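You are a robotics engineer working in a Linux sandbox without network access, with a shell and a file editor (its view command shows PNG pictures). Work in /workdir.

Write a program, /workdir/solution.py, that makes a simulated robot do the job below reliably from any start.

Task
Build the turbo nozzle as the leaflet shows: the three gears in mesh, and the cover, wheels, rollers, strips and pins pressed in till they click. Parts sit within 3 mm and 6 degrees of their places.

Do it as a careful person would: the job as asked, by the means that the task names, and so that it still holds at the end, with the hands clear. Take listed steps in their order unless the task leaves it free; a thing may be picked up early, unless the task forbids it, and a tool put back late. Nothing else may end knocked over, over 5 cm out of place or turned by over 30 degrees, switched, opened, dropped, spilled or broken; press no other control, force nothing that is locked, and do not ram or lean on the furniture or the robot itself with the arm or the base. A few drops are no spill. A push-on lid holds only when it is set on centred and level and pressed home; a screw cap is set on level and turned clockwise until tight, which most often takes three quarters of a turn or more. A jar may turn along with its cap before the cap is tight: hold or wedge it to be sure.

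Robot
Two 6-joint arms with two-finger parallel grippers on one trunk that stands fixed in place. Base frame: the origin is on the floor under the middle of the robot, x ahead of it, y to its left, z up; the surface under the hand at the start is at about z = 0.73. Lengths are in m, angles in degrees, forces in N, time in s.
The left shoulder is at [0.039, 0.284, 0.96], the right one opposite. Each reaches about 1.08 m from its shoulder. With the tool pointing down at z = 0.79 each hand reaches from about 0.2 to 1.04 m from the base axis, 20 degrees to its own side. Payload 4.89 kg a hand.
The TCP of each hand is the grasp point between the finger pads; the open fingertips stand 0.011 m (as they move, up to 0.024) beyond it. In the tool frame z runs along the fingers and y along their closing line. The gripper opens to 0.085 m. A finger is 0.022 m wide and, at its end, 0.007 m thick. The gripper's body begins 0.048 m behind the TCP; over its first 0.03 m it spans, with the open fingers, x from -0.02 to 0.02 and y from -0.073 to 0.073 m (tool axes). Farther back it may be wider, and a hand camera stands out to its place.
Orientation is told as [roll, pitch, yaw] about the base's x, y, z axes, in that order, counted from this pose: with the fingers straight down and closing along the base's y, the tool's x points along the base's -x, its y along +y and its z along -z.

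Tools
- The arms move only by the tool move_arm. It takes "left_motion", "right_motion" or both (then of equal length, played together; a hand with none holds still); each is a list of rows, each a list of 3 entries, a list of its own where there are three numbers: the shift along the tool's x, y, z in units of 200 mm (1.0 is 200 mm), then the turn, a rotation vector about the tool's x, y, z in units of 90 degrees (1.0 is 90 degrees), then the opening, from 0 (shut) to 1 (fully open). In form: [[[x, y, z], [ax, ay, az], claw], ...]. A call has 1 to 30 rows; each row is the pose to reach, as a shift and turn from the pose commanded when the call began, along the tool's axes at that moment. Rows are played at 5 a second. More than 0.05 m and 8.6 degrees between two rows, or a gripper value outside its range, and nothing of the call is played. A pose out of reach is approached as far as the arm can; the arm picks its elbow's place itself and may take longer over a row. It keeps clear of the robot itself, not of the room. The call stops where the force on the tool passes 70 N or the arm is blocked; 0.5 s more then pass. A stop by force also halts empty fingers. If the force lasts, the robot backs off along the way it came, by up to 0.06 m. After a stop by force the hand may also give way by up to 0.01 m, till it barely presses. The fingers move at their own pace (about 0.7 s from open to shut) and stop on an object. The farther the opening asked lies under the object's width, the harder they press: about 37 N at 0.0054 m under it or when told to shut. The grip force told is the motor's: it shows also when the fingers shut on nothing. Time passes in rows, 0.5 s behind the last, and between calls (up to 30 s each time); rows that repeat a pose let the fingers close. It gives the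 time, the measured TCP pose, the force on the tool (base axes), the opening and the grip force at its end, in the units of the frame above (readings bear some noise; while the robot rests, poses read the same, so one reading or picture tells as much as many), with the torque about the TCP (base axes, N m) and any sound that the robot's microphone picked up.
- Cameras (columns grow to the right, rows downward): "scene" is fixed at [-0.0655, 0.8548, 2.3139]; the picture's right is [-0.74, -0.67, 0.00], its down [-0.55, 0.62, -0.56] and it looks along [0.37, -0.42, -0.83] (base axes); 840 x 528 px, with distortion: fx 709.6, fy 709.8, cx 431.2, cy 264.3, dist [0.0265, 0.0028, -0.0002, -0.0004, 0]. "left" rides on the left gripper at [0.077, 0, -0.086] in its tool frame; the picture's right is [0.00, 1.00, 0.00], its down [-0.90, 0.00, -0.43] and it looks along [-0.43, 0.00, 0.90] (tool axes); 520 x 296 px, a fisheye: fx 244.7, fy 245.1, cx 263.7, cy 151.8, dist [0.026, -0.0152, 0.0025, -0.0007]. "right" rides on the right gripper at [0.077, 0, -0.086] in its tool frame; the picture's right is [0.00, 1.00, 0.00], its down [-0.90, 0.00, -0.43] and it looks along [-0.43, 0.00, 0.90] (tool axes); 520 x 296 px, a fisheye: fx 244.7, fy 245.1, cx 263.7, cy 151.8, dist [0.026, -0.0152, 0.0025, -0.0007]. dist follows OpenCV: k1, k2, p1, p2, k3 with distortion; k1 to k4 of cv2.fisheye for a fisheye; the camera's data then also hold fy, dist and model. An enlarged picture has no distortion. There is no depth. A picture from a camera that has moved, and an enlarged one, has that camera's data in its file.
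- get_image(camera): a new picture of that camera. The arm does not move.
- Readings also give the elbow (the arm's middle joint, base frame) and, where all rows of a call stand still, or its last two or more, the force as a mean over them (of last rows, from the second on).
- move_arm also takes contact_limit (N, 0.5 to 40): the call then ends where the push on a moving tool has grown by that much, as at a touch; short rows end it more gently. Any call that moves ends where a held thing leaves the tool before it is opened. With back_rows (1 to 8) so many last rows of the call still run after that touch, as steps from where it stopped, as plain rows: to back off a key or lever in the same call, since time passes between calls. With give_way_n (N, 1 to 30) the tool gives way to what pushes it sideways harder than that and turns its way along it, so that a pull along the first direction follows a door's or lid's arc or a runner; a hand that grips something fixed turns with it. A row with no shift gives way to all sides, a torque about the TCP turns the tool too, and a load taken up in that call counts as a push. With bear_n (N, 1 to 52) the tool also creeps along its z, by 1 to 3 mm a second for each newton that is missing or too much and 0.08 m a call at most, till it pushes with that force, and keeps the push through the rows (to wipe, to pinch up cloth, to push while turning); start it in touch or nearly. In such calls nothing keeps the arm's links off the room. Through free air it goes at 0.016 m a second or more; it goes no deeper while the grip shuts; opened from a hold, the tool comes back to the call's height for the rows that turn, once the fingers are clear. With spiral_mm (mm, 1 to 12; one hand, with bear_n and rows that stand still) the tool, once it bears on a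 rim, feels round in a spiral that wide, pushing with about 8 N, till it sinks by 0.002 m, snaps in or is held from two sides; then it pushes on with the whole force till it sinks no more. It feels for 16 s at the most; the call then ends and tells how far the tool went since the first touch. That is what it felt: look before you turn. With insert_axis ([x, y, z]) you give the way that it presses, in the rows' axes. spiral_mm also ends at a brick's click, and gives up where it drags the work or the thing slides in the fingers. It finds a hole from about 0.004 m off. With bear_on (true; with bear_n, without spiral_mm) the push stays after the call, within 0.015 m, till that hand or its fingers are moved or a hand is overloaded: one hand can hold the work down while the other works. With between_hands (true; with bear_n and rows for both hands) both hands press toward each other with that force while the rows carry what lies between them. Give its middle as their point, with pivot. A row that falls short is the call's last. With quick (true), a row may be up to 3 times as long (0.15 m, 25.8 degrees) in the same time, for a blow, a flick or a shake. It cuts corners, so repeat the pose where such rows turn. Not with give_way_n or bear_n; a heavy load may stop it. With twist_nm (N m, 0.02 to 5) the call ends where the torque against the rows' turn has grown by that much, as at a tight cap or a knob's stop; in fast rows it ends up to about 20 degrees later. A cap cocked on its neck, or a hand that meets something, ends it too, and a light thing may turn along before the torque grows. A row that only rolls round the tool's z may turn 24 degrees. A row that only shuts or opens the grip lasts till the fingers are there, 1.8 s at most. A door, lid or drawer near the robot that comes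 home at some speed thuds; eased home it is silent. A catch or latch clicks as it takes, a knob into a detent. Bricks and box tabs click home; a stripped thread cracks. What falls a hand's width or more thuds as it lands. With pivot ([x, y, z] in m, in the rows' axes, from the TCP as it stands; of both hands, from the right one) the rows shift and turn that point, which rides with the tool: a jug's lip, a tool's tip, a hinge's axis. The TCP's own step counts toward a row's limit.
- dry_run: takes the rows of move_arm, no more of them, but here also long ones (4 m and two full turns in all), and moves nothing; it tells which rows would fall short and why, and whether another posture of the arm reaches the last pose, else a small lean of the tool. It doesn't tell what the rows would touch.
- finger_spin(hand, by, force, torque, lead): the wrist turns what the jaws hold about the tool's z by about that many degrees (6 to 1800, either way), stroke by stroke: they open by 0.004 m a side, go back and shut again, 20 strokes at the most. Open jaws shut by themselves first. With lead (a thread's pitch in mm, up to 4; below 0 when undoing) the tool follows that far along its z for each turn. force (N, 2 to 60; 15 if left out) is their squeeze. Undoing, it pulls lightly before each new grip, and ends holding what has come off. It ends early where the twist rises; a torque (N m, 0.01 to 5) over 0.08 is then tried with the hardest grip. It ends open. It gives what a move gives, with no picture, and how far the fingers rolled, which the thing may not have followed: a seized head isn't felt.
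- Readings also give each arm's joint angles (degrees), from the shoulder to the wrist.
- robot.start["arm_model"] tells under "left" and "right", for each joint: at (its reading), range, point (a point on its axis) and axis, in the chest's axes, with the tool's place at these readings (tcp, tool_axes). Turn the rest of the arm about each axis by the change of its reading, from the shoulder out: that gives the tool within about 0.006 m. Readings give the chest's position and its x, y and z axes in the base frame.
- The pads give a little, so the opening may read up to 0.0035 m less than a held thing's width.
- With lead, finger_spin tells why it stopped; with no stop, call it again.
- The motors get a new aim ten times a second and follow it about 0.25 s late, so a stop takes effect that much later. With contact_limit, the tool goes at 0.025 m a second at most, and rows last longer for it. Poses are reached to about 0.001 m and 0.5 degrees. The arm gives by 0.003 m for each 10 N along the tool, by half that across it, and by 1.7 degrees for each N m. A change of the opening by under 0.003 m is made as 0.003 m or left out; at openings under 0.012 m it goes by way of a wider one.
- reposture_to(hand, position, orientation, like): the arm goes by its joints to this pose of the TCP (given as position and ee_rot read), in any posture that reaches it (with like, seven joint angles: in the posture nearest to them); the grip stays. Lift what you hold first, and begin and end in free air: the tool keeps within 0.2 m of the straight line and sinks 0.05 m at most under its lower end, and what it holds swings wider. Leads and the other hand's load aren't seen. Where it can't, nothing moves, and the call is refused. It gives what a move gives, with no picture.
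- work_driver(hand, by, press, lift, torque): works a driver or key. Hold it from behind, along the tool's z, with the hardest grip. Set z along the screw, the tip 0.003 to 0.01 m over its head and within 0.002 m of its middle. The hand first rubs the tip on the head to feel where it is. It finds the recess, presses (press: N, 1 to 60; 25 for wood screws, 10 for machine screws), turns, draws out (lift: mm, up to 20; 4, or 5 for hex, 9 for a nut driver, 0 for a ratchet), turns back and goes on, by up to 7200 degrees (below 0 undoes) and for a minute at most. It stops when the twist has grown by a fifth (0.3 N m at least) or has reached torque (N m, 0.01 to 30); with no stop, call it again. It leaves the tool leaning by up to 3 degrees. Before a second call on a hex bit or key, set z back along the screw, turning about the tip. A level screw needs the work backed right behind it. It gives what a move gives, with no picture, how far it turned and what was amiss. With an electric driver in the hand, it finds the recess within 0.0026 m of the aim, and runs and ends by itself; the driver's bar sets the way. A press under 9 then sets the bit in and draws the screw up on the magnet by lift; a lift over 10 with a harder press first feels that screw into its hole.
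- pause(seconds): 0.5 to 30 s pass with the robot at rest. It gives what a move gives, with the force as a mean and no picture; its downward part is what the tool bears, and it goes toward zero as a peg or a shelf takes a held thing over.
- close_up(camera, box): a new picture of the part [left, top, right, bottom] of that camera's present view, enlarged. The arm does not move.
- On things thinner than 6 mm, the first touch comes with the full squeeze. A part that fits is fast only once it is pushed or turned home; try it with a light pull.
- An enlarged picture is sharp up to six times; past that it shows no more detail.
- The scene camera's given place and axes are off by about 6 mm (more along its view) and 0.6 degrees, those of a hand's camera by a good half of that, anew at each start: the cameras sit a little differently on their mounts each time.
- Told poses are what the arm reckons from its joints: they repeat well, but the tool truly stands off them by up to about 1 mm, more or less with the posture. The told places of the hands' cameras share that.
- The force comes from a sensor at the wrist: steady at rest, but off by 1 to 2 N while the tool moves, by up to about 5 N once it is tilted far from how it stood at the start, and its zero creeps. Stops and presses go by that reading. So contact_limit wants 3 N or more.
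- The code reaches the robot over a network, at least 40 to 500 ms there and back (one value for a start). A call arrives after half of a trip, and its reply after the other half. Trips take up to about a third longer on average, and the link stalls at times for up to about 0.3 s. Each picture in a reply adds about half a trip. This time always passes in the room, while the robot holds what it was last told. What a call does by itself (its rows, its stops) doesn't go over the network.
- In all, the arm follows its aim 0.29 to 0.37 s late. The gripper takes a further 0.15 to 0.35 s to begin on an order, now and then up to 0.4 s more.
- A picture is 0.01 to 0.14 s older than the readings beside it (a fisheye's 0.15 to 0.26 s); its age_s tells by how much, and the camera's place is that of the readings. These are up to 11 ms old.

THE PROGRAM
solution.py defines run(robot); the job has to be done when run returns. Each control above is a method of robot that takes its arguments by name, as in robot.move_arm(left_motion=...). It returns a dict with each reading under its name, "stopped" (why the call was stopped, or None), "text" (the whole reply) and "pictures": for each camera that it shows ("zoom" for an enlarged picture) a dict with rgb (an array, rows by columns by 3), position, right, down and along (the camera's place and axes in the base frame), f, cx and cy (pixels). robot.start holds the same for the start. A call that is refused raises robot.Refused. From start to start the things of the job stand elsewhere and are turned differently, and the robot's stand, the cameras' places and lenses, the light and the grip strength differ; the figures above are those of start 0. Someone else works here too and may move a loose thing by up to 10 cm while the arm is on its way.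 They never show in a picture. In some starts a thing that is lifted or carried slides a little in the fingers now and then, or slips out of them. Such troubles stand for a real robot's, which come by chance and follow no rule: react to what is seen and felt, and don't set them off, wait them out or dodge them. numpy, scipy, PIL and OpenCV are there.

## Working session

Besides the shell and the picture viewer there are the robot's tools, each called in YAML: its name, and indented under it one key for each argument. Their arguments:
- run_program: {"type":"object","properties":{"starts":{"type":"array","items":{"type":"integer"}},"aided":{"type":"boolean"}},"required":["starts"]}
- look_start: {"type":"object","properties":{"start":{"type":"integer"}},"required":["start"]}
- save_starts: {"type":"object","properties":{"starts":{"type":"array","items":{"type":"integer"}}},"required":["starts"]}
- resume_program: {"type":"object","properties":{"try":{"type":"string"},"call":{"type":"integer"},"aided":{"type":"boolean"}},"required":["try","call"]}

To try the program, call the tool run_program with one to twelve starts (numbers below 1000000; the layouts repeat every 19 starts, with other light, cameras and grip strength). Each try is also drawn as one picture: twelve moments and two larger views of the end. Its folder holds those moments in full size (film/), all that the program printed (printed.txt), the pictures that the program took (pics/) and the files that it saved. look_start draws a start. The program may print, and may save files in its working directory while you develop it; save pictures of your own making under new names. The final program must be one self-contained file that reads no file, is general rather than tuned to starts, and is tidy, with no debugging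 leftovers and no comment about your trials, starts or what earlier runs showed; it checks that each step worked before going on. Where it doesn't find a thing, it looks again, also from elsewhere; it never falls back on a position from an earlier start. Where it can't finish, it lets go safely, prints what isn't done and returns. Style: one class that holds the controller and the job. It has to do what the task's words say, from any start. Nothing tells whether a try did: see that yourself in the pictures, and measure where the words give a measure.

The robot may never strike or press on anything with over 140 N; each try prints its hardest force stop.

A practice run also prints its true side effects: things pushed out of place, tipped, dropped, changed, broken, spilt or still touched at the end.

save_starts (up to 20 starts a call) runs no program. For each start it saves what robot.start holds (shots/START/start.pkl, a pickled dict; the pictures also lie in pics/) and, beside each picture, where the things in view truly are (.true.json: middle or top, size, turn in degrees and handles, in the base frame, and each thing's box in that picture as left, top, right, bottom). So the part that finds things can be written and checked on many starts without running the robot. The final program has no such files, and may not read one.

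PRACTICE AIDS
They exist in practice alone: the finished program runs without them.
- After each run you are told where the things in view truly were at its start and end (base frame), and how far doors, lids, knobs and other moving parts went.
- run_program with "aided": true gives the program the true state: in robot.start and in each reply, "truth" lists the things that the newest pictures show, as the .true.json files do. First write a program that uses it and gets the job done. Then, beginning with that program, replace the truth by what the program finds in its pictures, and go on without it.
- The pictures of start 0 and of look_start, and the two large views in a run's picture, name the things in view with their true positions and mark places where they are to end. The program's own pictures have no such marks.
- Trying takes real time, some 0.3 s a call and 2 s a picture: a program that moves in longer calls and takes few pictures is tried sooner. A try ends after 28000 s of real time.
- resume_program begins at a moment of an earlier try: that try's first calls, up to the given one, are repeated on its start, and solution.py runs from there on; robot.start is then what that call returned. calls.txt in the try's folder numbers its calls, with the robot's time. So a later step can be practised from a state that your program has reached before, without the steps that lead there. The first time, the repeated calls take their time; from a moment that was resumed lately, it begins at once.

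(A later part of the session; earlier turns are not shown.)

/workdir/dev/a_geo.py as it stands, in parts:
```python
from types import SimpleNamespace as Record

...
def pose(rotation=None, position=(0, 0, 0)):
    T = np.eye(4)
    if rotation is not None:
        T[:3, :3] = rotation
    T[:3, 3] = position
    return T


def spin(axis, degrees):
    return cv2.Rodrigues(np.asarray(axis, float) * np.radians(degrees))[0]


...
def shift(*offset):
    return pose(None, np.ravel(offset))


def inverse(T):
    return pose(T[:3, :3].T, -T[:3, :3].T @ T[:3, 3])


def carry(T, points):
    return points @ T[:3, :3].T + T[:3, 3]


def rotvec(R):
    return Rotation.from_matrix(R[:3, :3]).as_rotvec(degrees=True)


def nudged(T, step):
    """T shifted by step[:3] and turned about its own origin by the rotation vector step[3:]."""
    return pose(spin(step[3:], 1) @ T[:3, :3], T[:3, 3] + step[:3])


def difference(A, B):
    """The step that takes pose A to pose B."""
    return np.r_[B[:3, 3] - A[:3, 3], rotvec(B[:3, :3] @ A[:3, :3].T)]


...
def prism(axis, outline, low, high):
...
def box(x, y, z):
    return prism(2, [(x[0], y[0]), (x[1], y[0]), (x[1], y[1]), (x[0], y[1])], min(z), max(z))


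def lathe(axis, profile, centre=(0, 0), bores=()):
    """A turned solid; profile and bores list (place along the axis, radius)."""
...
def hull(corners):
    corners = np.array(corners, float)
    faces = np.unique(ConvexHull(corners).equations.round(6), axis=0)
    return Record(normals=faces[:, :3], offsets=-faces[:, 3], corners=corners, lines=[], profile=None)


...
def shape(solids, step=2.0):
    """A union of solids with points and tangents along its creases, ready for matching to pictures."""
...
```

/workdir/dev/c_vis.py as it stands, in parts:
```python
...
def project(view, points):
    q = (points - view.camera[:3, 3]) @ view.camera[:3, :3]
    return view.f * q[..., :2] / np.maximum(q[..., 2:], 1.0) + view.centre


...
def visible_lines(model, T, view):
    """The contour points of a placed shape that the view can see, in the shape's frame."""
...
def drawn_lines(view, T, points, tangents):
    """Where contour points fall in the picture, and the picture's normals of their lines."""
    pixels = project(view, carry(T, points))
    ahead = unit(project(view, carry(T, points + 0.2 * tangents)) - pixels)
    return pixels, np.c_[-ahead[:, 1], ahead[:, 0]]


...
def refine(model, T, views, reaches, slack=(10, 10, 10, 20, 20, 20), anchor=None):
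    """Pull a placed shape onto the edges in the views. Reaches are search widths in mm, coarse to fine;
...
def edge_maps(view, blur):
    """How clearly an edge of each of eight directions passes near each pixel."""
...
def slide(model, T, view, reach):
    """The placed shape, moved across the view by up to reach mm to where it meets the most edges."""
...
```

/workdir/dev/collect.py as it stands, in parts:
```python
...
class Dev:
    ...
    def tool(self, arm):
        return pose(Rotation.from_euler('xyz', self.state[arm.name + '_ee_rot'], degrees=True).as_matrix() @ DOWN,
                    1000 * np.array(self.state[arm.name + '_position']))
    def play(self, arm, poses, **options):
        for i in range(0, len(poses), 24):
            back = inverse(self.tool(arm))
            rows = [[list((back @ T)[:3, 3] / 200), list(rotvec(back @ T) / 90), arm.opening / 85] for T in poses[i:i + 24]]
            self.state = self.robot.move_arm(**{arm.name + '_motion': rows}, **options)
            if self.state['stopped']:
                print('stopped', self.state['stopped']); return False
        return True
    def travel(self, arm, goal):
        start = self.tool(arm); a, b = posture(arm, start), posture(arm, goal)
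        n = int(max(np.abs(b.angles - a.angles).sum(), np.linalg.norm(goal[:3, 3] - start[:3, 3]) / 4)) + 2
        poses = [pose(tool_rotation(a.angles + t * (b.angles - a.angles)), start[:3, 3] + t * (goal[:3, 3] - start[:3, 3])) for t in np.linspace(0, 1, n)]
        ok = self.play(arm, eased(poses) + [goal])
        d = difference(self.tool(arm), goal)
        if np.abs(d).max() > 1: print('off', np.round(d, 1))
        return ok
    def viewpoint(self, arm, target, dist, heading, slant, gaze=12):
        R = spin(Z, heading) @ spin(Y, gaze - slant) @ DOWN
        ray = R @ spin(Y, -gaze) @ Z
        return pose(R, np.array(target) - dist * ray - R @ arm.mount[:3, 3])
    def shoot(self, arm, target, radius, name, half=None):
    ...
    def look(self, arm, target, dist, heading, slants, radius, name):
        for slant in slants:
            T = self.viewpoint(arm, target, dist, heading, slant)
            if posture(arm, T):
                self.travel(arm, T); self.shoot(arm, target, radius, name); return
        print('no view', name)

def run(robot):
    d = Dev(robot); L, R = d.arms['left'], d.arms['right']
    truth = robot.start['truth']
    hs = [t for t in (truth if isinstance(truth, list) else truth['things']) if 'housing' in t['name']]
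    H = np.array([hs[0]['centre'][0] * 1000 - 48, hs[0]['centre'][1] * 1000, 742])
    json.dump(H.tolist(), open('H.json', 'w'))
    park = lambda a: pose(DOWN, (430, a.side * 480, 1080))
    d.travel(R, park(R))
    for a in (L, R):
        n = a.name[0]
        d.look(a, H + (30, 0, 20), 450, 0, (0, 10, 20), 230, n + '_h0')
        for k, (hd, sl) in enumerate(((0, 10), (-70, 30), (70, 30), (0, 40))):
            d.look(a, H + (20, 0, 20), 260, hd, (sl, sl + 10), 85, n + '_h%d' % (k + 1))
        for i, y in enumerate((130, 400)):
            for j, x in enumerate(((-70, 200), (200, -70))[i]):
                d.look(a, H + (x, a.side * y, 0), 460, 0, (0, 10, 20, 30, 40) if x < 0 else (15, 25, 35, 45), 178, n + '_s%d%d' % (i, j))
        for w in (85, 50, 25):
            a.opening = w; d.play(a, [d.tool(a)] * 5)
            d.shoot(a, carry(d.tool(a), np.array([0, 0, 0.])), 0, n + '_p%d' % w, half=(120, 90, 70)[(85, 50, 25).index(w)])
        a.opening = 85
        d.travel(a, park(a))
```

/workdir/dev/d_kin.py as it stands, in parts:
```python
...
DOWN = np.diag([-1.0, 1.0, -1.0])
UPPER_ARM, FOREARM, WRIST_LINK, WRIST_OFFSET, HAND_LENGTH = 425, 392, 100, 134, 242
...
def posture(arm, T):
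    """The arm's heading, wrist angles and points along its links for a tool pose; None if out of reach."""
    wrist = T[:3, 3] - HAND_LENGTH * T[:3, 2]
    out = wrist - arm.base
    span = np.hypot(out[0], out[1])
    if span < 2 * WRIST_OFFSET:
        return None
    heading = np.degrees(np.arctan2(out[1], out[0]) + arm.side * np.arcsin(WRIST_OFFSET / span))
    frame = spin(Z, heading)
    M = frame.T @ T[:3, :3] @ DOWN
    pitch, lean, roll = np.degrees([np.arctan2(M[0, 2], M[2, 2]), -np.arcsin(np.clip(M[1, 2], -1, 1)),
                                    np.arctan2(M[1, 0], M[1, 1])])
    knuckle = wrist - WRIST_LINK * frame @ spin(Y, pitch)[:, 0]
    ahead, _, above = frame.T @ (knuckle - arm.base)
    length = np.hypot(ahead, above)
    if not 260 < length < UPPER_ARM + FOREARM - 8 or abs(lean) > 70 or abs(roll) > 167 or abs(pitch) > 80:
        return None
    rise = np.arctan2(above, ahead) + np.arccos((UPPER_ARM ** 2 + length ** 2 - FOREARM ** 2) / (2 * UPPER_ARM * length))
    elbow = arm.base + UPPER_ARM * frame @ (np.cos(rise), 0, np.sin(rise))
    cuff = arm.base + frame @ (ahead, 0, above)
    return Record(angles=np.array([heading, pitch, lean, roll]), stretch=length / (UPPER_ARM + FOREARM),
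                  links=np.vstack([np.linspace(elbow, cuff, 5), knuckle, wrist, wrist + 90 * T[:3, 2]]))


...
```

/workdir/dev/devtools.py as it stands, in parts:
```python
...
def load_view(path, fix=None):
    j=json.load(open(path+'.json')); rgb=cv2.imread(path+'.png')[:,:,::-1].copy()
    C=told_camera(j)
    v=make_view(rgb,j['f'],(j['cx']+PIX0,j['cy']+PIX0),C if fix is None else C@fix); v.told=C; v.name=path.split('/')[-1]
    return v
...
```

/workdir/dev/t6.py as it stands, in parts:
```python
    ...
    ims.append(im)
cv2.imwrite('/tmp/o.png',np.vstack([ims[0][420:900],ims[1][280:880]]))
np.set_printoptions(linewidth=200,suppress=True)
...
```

```bash
cd /workdir; cat > dev/b_models.py <<'E'


# ---------------------------------------------------------------- the gripper (tool frame)

def fingertip(opening):
    """How far the fingertips stand beyond the TCP."""
    return np.sqrt(57.5 ** 2 - (opening / 2 - 5.7) ** 2) - 33


def pad_solids(opening):
    """The two finger pads as they look: a rubber facing on a metal plate."""
    t, g = fingertip(opening), opening / 2
    solids = []
    for half, inner, outer in ((10.85, 0, 1.5), (11, 1.5, 6.6)):
        outline = [(half, t - 37.4), (half, t - 5), (half - 0.9, t - 2.1), (half - 5, t)]
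        outline += [(-x, z) for x, z in outline[::-1]]
        solids += [prism(1, outline, s * (g + inner), s * (g + outer)) for s in (-1, 1)]
    return solids


@lru_cache(maxsize=None)
def linkage_solids(opening):
    """The gripper without its pads; the first two solids belong to the finger on the -y side."""
    t, g = fingertip(opening), opening / 2
    follower = [(7.5, g + 6.6, t - 5.5), (7.5, g + 11.5, t - 5.5), (7.5, g + 13.5, t - 9), (8, g + 30, t - 42),
                (14, g + 1, t - 37.6), (14, g + 15, t - 37.6), (14, g + 1, t - 52), (8, g + 30, t - 52)]
    link = [(14, g + 1, t - 50), (8, g + 30, t - 50), (20, 5, -60), (20, 5, -86), (20, 24, -86), (8, 65, -60),
            (8, 65, -86)]
    fingers = [hull([(k * x, s * y, z) for x, y, z in corners for k in (-1, 1)])
               for s in (-1, 1) for corners in (follower, link)]
    camera = hull([(x, y, z) for x, z in ((88, -84), (102, -108), (76, -122), (62, -96), (36, -112), (36, -130))
                   for y in (-17, 17)])
    return fingers + [box((-16, 16), (-40, 40), (-106, -53)), box((-57, -32), (-18, 18), (-126, -87)), camera,
                      box((-39, 39), (-39, 39), (-160, -104)), box((-48, 48), (-48, 48), (-300, -160))]


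# ---------------------------------------------------------------- the nozzle
# The housing's frame lies on its underside below the brush's axis, with x toward the tube.
# A part's frame has the housing's axes once the part is built in.

def fork(x, y, half, gap, seat, top, thick=5.0, base=3.0, bevel=1.5):
    y = (y - thick / 2, y + thick / 2)
    prongs = [prism(1, [(x + s * gap, base), (x + s * half, base), (x + s * half, top), (x + s * (gap + bevel), top),
                        (x + s * gap, top - 1.5 * bevel)], *y) for s in (-1, 1)]
    return prongs + [box((x - gap, x + gap), y, (base, seat))]


def pocket(x, y, half_x, half_y, top):
    def wall(middle, half, s):
        return [(middle + s * half, 3), (middle + s * (half + 3), 3), (middle + s * (half + 3), top),
                (middle + s * (half + 0.9), top), (middle + s * half, top - 1.35)]
    return [prism(1, wall(x, half_x, s), y - half_y - 3, y + half_y + 3) for s in (-1, 1)] + \
           [prism(0, wall(y, half_y, s), x - half_x - 0.9, x + half_x + 0.9) for s in (-1, 1)]


def rod(radius, low, high, bevel=0.6, bores=()):
    return lathe(1, [(low, radius - bevel), (low + bevel, radius), (high - bevel, radius), (high, radius - bevel)],
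                 bores=bores)


def disc(radius, low, high):
    return lathe(1, [(low, radius), (high, radius)])


def housing_solids():
    solids = [box((-52, 94), (-136, 136), (0, 3)), box((-52, -49), (-136, 136), (3, 16.7)),
              box((91, 94), (-136, 136), (3, 16.7)), box((-28, -25), (-110, 110), (3, 16.7)),
              box((74.2, 81.1), (-50, 50), (3, 16.5)), box((74.2, 76.8), (-46.6, 46.6), (16.5, 22.3)),
              lathe(0, [(81.8, 17.4), (134, 17.4)], (0, 23.1)), lathe(0, [(134, 18.3), (148.4, 18.3)], (0, 23.1))]
    for s in (-1, 1):
        solids += [box((-49, 91), (s * 133, s * 136), (3, 16.7)), lathe(2, [(3, 11), (16.7, 11)], (0, s * 122)),
                   lathe(2, [(16.7, 6.6), (20.7, 6.6)], (0, s * 122), bores=[(20.7, 3.2)]),
                   box((25.6, 74.2), (s * 43.1, s * 50), (3, 16.5)), box((32.2, 74.2), (s * 44, s * 46.6), (16.5, 22.3)),
                   box((25.6, 28.8), (s * 46.6, s * 50), (16.5, 21.4)),
                   box((29.6, 42.4), (s * 56.7, s * 127.3), (3, 11))]
        solids += pocket(0, s * 97, 13.3, 6.8, 15) + pocket(36, s * 92, 6.4, 35.3, 17)
        solids += fork(30.6, -34 + s * 7, 7.3, 3.3, 22, 29.5) + fork(52.1, -0.4 + s * 19.4, 7.8, 3.8, 21.5, 29.8)
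        for k in (-1, 1):
            solids += fork(-39, s * 80 + k * 13, 6.3, 2.8, 32, 39) + fork(70.1, s * 88 + k * 9, 7.3, 3.3, 24, 31.4)
    return solids
E
sed -i 's/^from types import SimpleNamespace as Record/from functools import lru_cache\nfrom types import SimpleNamespace as Record/' dev/a_geo.py
cat > dev/lib.py <<'E'
import pickle, sys, time, json, glob, os
for f in ('a_geo','b_models','c_vis','d_kin','devtools'): exec(compile(open(f'/workdir/dev/{f}.py').read(),f,'exec'))
np.set_printoptions(linewidth=200,suppress=True,precision=2)
def rundir(st): return glob.glob(f'/workdir/runs/01[01]_start{st}')[0]
def lv(path,fix=None):
    v=load_view(path,fix); j=json.load(open(path+'.json')); v.tool=np.array(j['tool']); v.width=j['width']; v.hand=j['hand']; return v
E
cat > dev/t7.py <<'E'
exec(open('/workdir/dev/lib.py').read())
HOUSING=shape(housing_solids())
def padfit(views):
    # views share one camera-in-tool pose; pads placed in the told tool frame
    for v in views:
        v.mount=inverse(v.tool)@v.told; v.camera=v.mount; v.model=shape(pad_solids(v.width),1.0)
        v.screens=[(shape_only(linkage_solids(round(v.width))),np.eye(4),0)]
    g=np.arange(-8,8.1,0.5); G=np.stack(np.meshgrid(g,g,g),-1).reshape(-1,3).astype(np.float32)
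    v=views[1]; pts,tg=visible_lines(v.model,np.eye(4),v); pts,tg=pts[::3],tg[::3]
    px,n=drawn_lines(v,np.eye(4),pts,tg); bins=np.rint(np.arctan2(n[:,1],n[:,0])*8/np.pi).astype(int)%8
    q=np.clip(np.rint(project(v,pts[None]+G[:,None])).astype(int),0,519)
    T=shift(G[np.argmax(edge_maps(v,2)[bins,q[...,1],q[...,0]].mean(1))])
    out=[]
    W=np.diag([0,0,0,1,1,1.])/0.3**2; b=W@difference(T,np.eye(4))
    for v in views:
        r=refine(v.model,T,[v],(0.6,0.4,0.3,0.3),slack=(5,5,5,.4,.4,.4)); out.append(r)
        W=W+r.weight; b=b+r.weight@difference(T,r.T)
    T=nudged(T,np.linalg.solve(W,b))
    F=lambda T: inverse(v.mount)@inverse(T)@v.mount
    return F(T),[F(r.T) for r in out],[r.share for r in out]
def shape_only(solids):
    return Record(normals=np.vstack([s.normals for s in solids]).astype(np.float32),offsets=np.concatenate([s.offsets for s in solids]).astype(np.float32),starts=np.cumsum([0] + [len(s.offsets) for s in solids[:-1]]))
vec=lambda F: np.r_[F[:3,3],rotvec(F)]
res={}
for st in range(11):
    d=rundir(st); H0=shift(json.load(open(d+'/H.json')))
    for n in 'lr':
        F,Fs,sh=padfit([lv(f'{d}/{n}_p{w}') for w in (85,50,25)])
        V=[lv(f'{d}/{n}_h{k}',F) for k in range(5) if os.path.exists(f'{d}/{n}_h{k}.png')]
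        R=[]
        for v in V:
            T=slide(HOUSING,H0,v,8); R.append(refine(HOUSING,T,[v],(3,2,1,0.6,0.4)))
        def resid(x):
            G=pose(spin(x[3:6],1),x[:3]); H=nudged(H0,x[6:]); out=[x[3:6]/0.5]
            for v,r in zip(V,R):
                C=np.linalg.inv(r.weight)+np.diag([.3,.3,.3,.05,.05,.05])**2
                out.append(np.linalg.solve(np.linalg.cholesky(C),difference(v.told@G@inverse(v.camera)@r.T,H)))
            return np.concatenate(out)
        s=least_squares(resid,np.r_[vec(F),np.zeros(6)])
        print(st,n,'pad',vec(F),'hous-pad',s.x[:6]-vec(F),'sh',np.round(sh,2),'rms %.1f'%np.sqrt(np.mean(s.fun**2)),'H',s.x[6:])
        if st<2:
            for f in Fs: print('      ',vec(f)-vec(F))
            for v,r in zip(V,R): print('   ',v.name,difference(H0,r.T),round(r.share,2))
        res[st,n]=(F,R[1].T,pose(spin(s.x[3:6],1),s.x[:3]),nudged(H0,s.x[6:]))
pickle.dump(res,open('dev/cal.pkl','wb'))
E
time python3 dev/t7.py
```

```text
0 l pad [0.71 0.56 3.87 0.13 0.09 0.  ] hous-pad [-0.82 -1.16 -0.12 -0.11  0.03 -0.09] sh [0.89 0.88 0.91] rms 0.4 H [-0.93 -0.9   1.24 -0.07 -0.04  0.14]
       [-0.02 -0.19  0.19 -0.11  0.01 -0.01]
       [-0.08 -0.25 -0.22 -0.12  0.03 -0.02]
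       [-0.06 -0.01 -0.02 -0.04  0.03 -0.  ]
    l_h0 [-0.69 -0.07  1.52 -0.04 -0.05  0.03] 0.71
    l_h1 [-0.36 -0.02  1.59 -0.09  0.06  0.04] 0.66
    l_h2 [ 0.04 -1.09  1.77  0.05 -0.03  0.05] 0.64
    l_h3 [-1.46 -0.11  1.45 -0.15  0.02  0.01] 0.7
    l_h4 [-0.72 -0.07  1.93  0.02  0.11  0.13] 0.7
0 r pad [ 1.57  2.64 -5.58  0.31 -0.2  -0.06] hous-pad [-0.26  0.33  0.79 -0.07 -0.05  0.03] sh [0.87 0.9  0.91] rms 0.5 H [ 0.74 -0.31  0.29 -0.07 -0.    0.04]
       [-0.01 -0.19  0.24 -0.12  0.02  0.02]
       [ 0.09 -0.39 -0.25 -0.18 -0.02  0.05]
       [ 0.07 -0.25  0.05 -0.12 -0.03  0.05]
    r_h0 [-0.54  0.32  0.75  0.06 -0.22  0.09] 0.74
    r_h1 [-0.12 -0.01  1.05 -0.08  0.04  0.07] 0.72
    r_h2 [ 0.78  0.74  0.44 -0.    0.05  0.1 ] 0.67
    r_h3 [ 0.   -1.16  0.28 -0.13  0.01  0.06] 0.71
    r_h4 [-0.47  0.21  0.27 -0.03  0.11  0.15] 0.72
1 l pad [ 0.81 -0.05 -2.89 -0.04 -0.26 -0.18] hous-pad [-0.88  0.35  0.22 -0.    0.01 -0.08] sh [0.87 0.82 0.86] rms 0.4 H [ 0.29 -0.48  0.33  0.06  0.05  0.15]
       [0.02 0.02 0.   0.02 0.01 0.01]
       [ 0.08 -0.02 -0.27  0.02 -0.03  0.06]
       [ 0.09  0.43  0.42  0.15 -0.04  0.05]
    l_h0 [-0.21  0.54  0.65  0.18  0.37  0.08] 0.67
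    l_h1 [0.02 0.35 0.38 0.08 0.07 0.04] 0.6
    l_h2 [ 0.98  0.37  0.08  0.04 -0.04  0.07] 0.61
    l_h3 [-0.9  -0.52  0.24  0.1   0.05  0.08] 0.64
    l_h4 [0.01 0.57 0.27 0.16 0.07 0.13] 0.64
1 r pad [ 3.19  1.97 -3.07  0.03  0.09  0.29] hous-pad [ 0.47  0.17 -0.3   0.28  0.03 -0.17] sh [0.82 0.89 0.9 ] rms 0.4 H [-0.27  0.66  1.3   0.02  0.01  0.23]
       [-0.02  0.29 -0.29  0.16  0.01 -0.01]
       [ 0.05  0.4   0.21  0.19 -0.02  0.02]
       [ 0.11  0.29 -0.02  0.16 -0.05  0.01]
    r_h0 [ 1.79  0.28  1.02 -0.01 -0.14  0.06] 0.7
    r_h1 [ 1.27  0.34  1.05  0.09 -0.26  0.04] 0.66
    r_h2 [-0.15 -0.68  1.37 -0.27 -0.22  0.09] 0.62
    r_h3 [ 0.55  1.84  1.53  0.36 -0.07  0.09] 0.66
    r_h4 [ 0.85  0.38  1.82  0.15 -0.23  0.16] 0.68
2 l pad [ 3.64  0.01 -0.77 -0.05  0.35 -0.15] hous-pad [ 0.03  1.01 -0.3   0.07 -0.07  0.17] sh [0.85 0.85 0.87] rms 0.6 H [ 1.11  0.58  1.16  0.05  0.01 -0.06]
2 r pad [-2.26 -2.85 -0.62  0.23 -0.16  0.05] hous-pad [ 0.95 -0.47  0.12  0.05  0.02  0.11] sh [0.79 0.84 0.86] rms 0.5 H [-0.7   1.04  0.55  0.03  0.07 -0.1 ]
3 l pad [ 1.1  -1.33  5.03 -0.09  0.09  0.25] hous-pad [-0.41  0.96  0.36 -0.02 -0.04 -0.02] sh [0.89 0.87 0.9 ] rms 0.4 H [ 1.03 -0.36  0.51 -0.03 -0.01  0.12]
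3 r pad [-0.28 -0.73  4.71 -0.01  0.3   0.24] hous-pad [ 0.77 -0.44  0.1  -0.05 -0.05  0.05] sh [0.85 0.9  0.92] rms 0.5 H [-0.1   0.87  0.68 -0.04 -0.02  0.06]
4 l pad [-0.99  3.24 -0.   -0.19 -0.15  0.01] hous-pad [ 0.17 -0.57 -0.52  0.2   0.07 -0.  ] sh [0.88 0.83 0.88] rms 0.5 H [-0.12  1.31  1.22  0.07 -0.01  0.09]
4 r pad [ 2.59 -1.33 -3.51 -0.17  0.27 -0.28] hous-pad [ 0.48  0.66  0.26  0.1  -0.33  0.36] sh [0.83 0.88 0.9 ] rms 0.9 H [ 0.18 -0.16 -0.32  0.22  0.23 -0.56]
5 l pad [ 0.75  2.23  5.42 -0.28  0.14  0.17] hous-pad [-1.77  0.08  0.03  0.05  0.14 -0.09] sh [0.85 0.85 0.87] rms 0.4 H [ 0.11 -2.25  0.79 -0.03 -0.02  0.13]
5 r pad [ 2.93 -1.9  -3.55  0.07  0.03 -0.31] hous-pad [ 0.78  0.61  0.19  0.12 -0.02  0.04] sh [0.84 0.88 0.9 ] rms 0.4 H [ 0.06  1.69  0.97  0.08 -0.04  0.08]
6 l pad [ 4.09  2.76 -1.12 -0.11 -0.31  0.08] hous-pad [ 0.49 -1.16 -0.37  0.08  0.01 -0.06] sh [0.88 0.89 0.91] rms 0.4 H [-0.67  0.2   1.53 -0.08 -0.1  -0.03]
6 r pad [ 0.11  0.58 -4.24  0.33  0.07  0.03] hous-pad [-0.73  0.69  0.17  0.15 -0.04  0.01] sh [0.82 0.85 0.87] rms 0.5 H [ 0.25 -0.57  0.66 -0.02  0.04 -0.14]
7 l pad [-2.7   2.15  9.37 -0.21 -0.38 -0.13] hous-pad [ 1.08 -0.85 -0.4   0.09 -0.06  0.1 ] sh [0.86 0.85 0.86] rms 0.5 H [-1.08  1.44  0.86  0.07  0.01 -0.04]
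7 r pad [ 2.5  -0.3   4.04 -0.09 -0.23 -0.24] hous-pad [-0.27  0.48  0.18  0.04 -0.17  0.15] sh [0.81 0.86 0.88] rms 0.5 H [ 0.37 -0.45  0.65 -0.05 -0.02 -0.05]
8 l pad [-0.27  1.38 -3.75  0.24 -0.12  0.48] hous-pad [ 1.04 -0.19 -0.9   0.05  0.    0.04] sh [0.88 0.88 0.9 ] rms 0.5 H [-0.93  1.86  0.4   0.03  0.12  0.23]
8 r pad [ 1.48  1.58  3.23  0.31  0.2  -0.11] hous-pad [-0.37  0.06  0.13  0.12 -0.09  0.07] sh [0.8  0.85 0.87] rms 0.8 H [ 0.12 -0.39  0.13  0.    0.01  0.04]
9 l pad [1.16 4.21 2.78 0.13 0.38 0.07] hous-pad [-0.26 -0.15 -0.44  0.15  0.18 -0.22] sh [0.89 0.87 0.91] rms 0.4 H [-0.86  0.21  1.45 -0.11 -0.02  0.33]
9 r pad [ 1.04  0.37 -2.66  0.1   0.07 -0.07] hous-pad [-0.85  0.64  0.35  0.15 -0.03 -0.04] sh [0.78 0.82 0.85] rms 0.4 H [ 0.31 -0.74  0.54 -0.01 -0.02  0.08]
10 l pad [ 1.53 -1.15  4.02 -0.1   0.48 -0.13] hous-pad [-0.44  1.56  0.14  0.18 -0.06  0.11] sh [0.83 0.83 0.86] rms 0.4 H [ 0.73 -0.51  0.73 -0.02  0.1   0.09]
10 r pad [ 0.73 -0.18  2.82  0.04  0.25  0.07] hous-pad [ 0.5  -0.25  0.36  0.04 -0.08 -0.05] sh [0.83 0.87 0.89] rms 0.5 H [-1.09  1.48  0.87  0.03  0.09 -0.22]
real	0m30.991s
user	0m48.685s
sys	0m3.763s
```

```bash
cd /workdir; cat > dev/t8.py <<'E'
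exec(open('/workdir/dev/lib.py').read())
cal=pickle.load(open('dev/cal.pkl','rb'))
k=1.3
xs=np.arange(-260,460,1/k); ys=np.arange(-600,600,1/k)
P=np.stack(np.broadcast_arrays(xs[:,None],ys[None],0.),-1)
st_=[]
for st in range(11):
    d=rundir(st); acc=np.zeros(P.shape,np.uint8); best=np.full(P.shape[:2],1e9)
    for n in 'lr':
        F,H,_,_=cal[st,n]; H=pose(None,H[:3,3])
        for f in glob.glob(f'{d}/{n}_s??.png'):
            v=lv(f[:-4],F); px=project(v,carry(H,P)).astype(np.float32)
            r=np.abs(px-260).max(-1); m=(r<257)&(r<best)
            acc[m]=cv2.remap(v.rgb,px,None,cv2.INTER_LINEAR)[m]; best[m]=r[m]
    st_.append(acc)
M=np.median(np.array(st_),0).astype(np.uint8)[:,:,::-1].copy()
for x in range(-250,460,50):
    cv2.line(M,(0,int((x+260)*k)),(12,int((x+260)*k)),(0,255,255)); cv2.putText(M,str(x),(14,int((x+260)*k)+4),0,0.4,(0,255,255))
for y in range(-550,600,50):
    cv2.line(M,(int((y+600)*k),0),(int((y+600)*k),12),(0,255,255)); cv2.putText(M,str(y),(int((y+600)*k)-12,24),0,0.4,(0,255,255))
cv2.imwrite('/tmp/o.png',M)
E
python3 dev/t8.py
```

```text
(no output)
```

View /tmp/o.png

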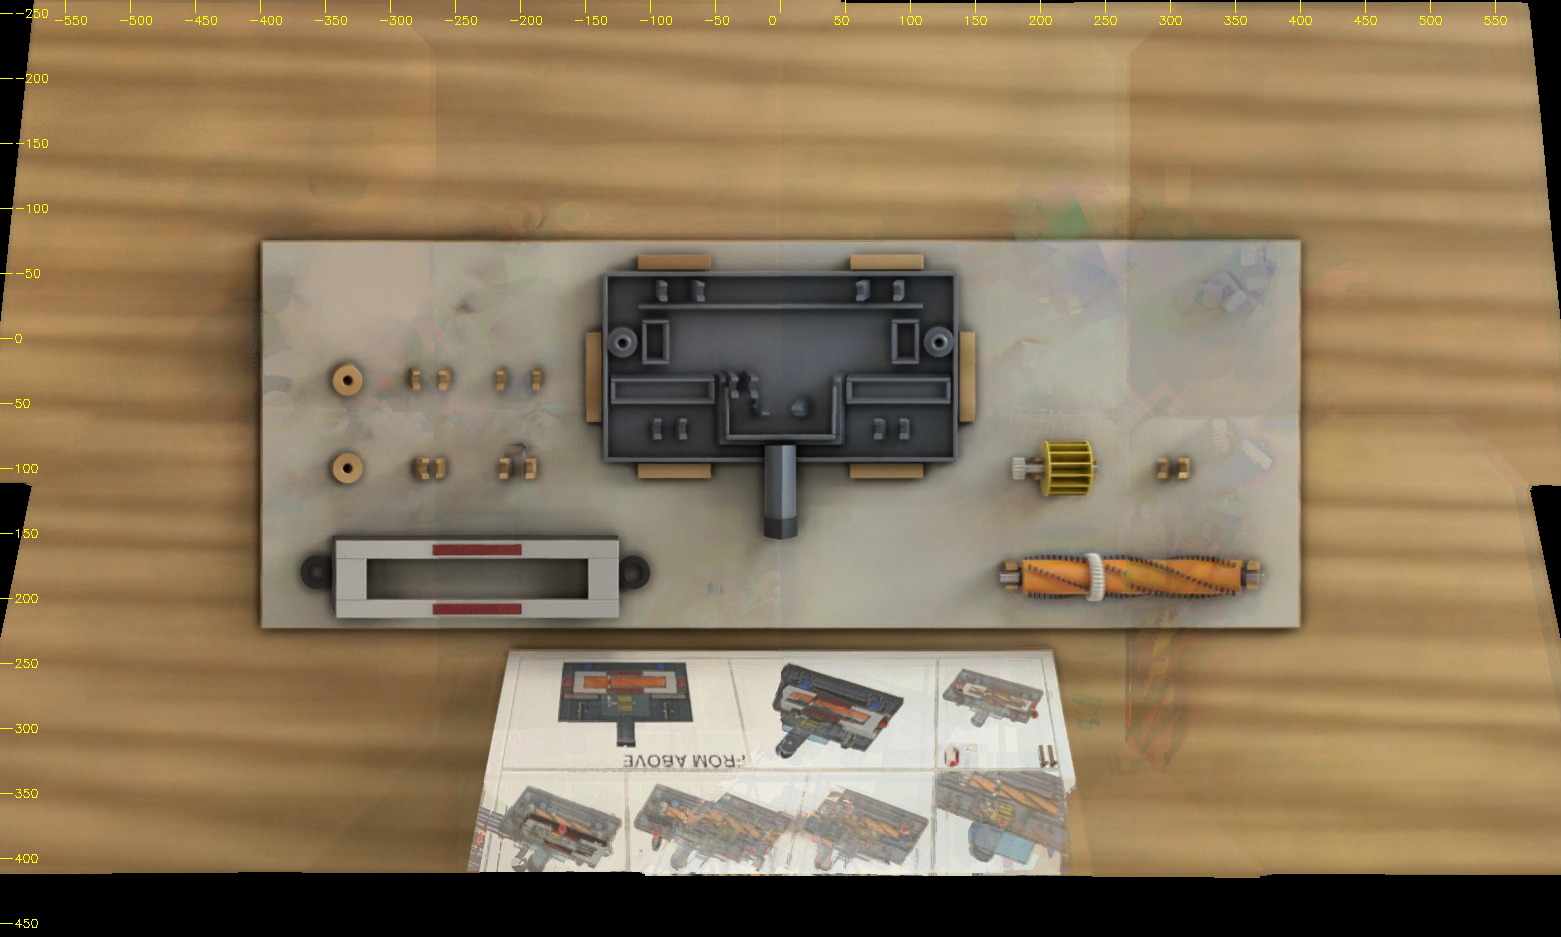

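```bash
cd /workdir; python3 - <<'E'
import json,glob,collections
T={}
for i in range(19):
    things={}
    for f in glob.glob(f'shots/{i}/pics/*.true.json'):
        for t in json.load(open(f))['things']: things[t['name'],tuple(t['centre'])]=t
    T[i]=list(things.values())
    print(i,len(T[i]),end='; ')
json.dump(T,open('dev/truth.json','w'))
print()
tl=collections.defaultdict(list)
for i,L in T.items():
    for t in L: tl[t['name']].append((t['tilt'],i))
for k,v in tl.items(): print(k,[f'{a}@{i}' for a,i in sorted(v) if min(a%90,90-a%90)>3])
s=open('dev/d_kin.py').read()
s=s.replace('''; None if out of reach."""''',''', and whether it reaches it."""''')
s=s.replace('''    span = np.hypot(out[0], out[1])
    if span < 2 * WRIST_OFFSET:
        return None
''','''    span = max(np.hypot(out[0], out[1]), WRIST_OFFSET)
''')
s=s.replace('''    if not 260 < length < UPPER_ARM + FOREARM - 8 or abs(lean) > 70 or abs(roll) > 167 or abs(pitch) > 80:
        return None
    rise = np.arctan2(above, ahead) + np.arccos((UPPER_ARM ** 2 + length ** 2 - FOREARM ** 2) / (2 * UPPER_ARM * length))
''','''    bend = (UPPER_ARM ** 2 + length ** 2 - FOREARM ** 2) / (2 * UPPER_ARM * length)
    rise = np.arctan2(above, ahead) + np.arccos(np.clip(bend, -1, 1))
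''')
s=s.replace('''    return Record(angles=np.array([heading, pitch, lean, roll]), stretch=length / (UPPER_ARM + FOREARM),
''','''    spare = min(ahead - 200, UPPER_ARM + FOREARM - 8 - length, 4 * (70 - abs(lean)), 4 * (80 - abs(pitch)),
                4 * (168 - abs(roll)))
    return Record(angles=np.array([heading, pitch, lean, roll]), spare=spare,
''')
open('dev/d_kin.py','w').write(s)
s=open('dev/collect.py').read()
s=s[:s.index('def run(robot):')].replace("if posture(arm, T):","if posture(arm, T).spare > 0:")
open('dev/devctl.py','w').write(s)
open('dev/collect2.py','w').write('''
import os
def run(robot):
    d = Dev(robot); L, R = d.arms['left'], d.arms['right']
    truth = json.load(open('/workdir/dev/truth.json'))[str(int(os.getcwd().split('start')[-1]) % 19)]
    hs = [t for t in truth if 'housing' in t['name']]
    if hs: H = np.array([hs[0]['centre'][0] * 1000 - 48, hs[0]['centre'][1] * 1000, 742])
    else:
        hs = [t for t in truth if 'leaflet' in t['name']]; H = np.array([hs[0]['centre'][0] * 1000 - 339, hs[0]['centre'][1] * 1000, 742])
    json.dump(H.tolist(), open('H.json', 'w'))
    park = lambda a: pose(DOWN, (430, a.side * 480, 1080))
    d.travel(R, park(R))
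    for a in (L, R):
        n = a.name[0]
        d.look(a, H + (30, 0, 20), 450, 0, (0, 10, 20), 230, n + '_h0')
        d.look(a, H + (20, 0, 20), 260, 0, (10, 20), 85, n + '_h1')
        for i, y in enumerate((130, 400)):
            for j, x in enumerate(((-70, 200), (200, -70))[i]):
                d.look(a, H + (x, a.side * y, 0), 460, 0, (0, 10, 20, 30, 40) if x < 0 else (15, 25, 35, 45), 178, n + '_s%d%d' % (i, j))
        for w in (85, 50, 25):
            a.opening = w; d.play(a, [d.tool(a)] * 5)
            d.shoot(a, carry(d.tool(a), np.array([0, 0, 0.])), 0, n + '_p%d' % w, half=(120, 90, 70)[(85, 50, 25).index(w)])
        a.opening = 85
        mine = [(k, t) for k, t in enumerate(truth) if 'housing' not in t['name'] and 'leaflet' not in t['name'] and (t['centre'][1] * 1000 > H[1]) == (a is L)]
        for k, t in sorted(mine, key=lambda kt: -abs(kt[1]['centre'][1])):
            c = 1000 * np.array(t['centre']); size = 1000 * max(t['size'])
            dist = 200 + max(0, size - 60) * 0.6; radius = max(50, size / 2 + 25)
            for slant in (12, 22, 32):
                T = d.viewpoint(a, c, dist, 0, slant)
                Ts = [shift(0, s * 0.27 * dist, 0) @ T for s in (-1, 1)]
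                if all(posture(a, T).spare > 0 for T in Ts): break
            for j, T in enumerate(Ts):
                d.travel(a, T); d.shoot(a, c, radius, '%s_t%02d%s' % (n, k, 'ab'[j]))
        d.travel(a, park(a))
''')
E
sed -i "s/if np.abs(d).max() > 1: print/if np.abs(d).max() > 3: print/" dev/devctl.py
cat dev/a_geo.py dev/d_kin.py dev/devctl.py dev/collect2.py > solution.py
```

```text
0 16; 1 16; 2 16; 3 16; 4 16; 5 16; 6 16; 7 16; 8 16; 9 16; 10 16; 11 16; 12 16; 13 16; 14 16; 15 16; 16 16; 17 16; 18 16; 
white bearing block []
brush roll ['9@0', '9@15', '11@7', '11@9', '11@11', '14@4', '103@8', '118@16', '171@12']
idler gear ['9@0', '9@1', '9@2', '9@3', '9@7', '9@8', '9@9', '9@11', '9@13', '9@14', '9@15', '9@16', '9@17', '9@18', '27@12', '42@5', '61@10', '122@6']
yellow turbine ['9@8', '18@2', '19@9', '19@11', '19@12', '19@14', '19@18']
nozzle sole []
large rear wheel ['60@18', '98@9']
small blue roller ['11@0', '11@1', '11@1', '11@2', '11@3', '11@3', '11@4', '11@4', '11@5', '11@7', '11@7', '11@8', '11@8', '11@9', '11@11', '11@11', '11@13', '11@14', '11@15', '11@16', '11@17', '34@15', '56@12', '79@2', '169@10', '169@18']
bristle strip ['67@7', '72@14', '78@14', '78@15', '79@16', '82@2', '100@1', '102@13', '104@0', '108@12', '123@11']
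red lock pin ['110@4']
clear turbine cover ['7@11', '8@9', '9@0', '9@1', '9@5', '9@14', '11@6', '11@7', '12@13', '14@18']
nozzle housing []
nozzle leaflet []
```

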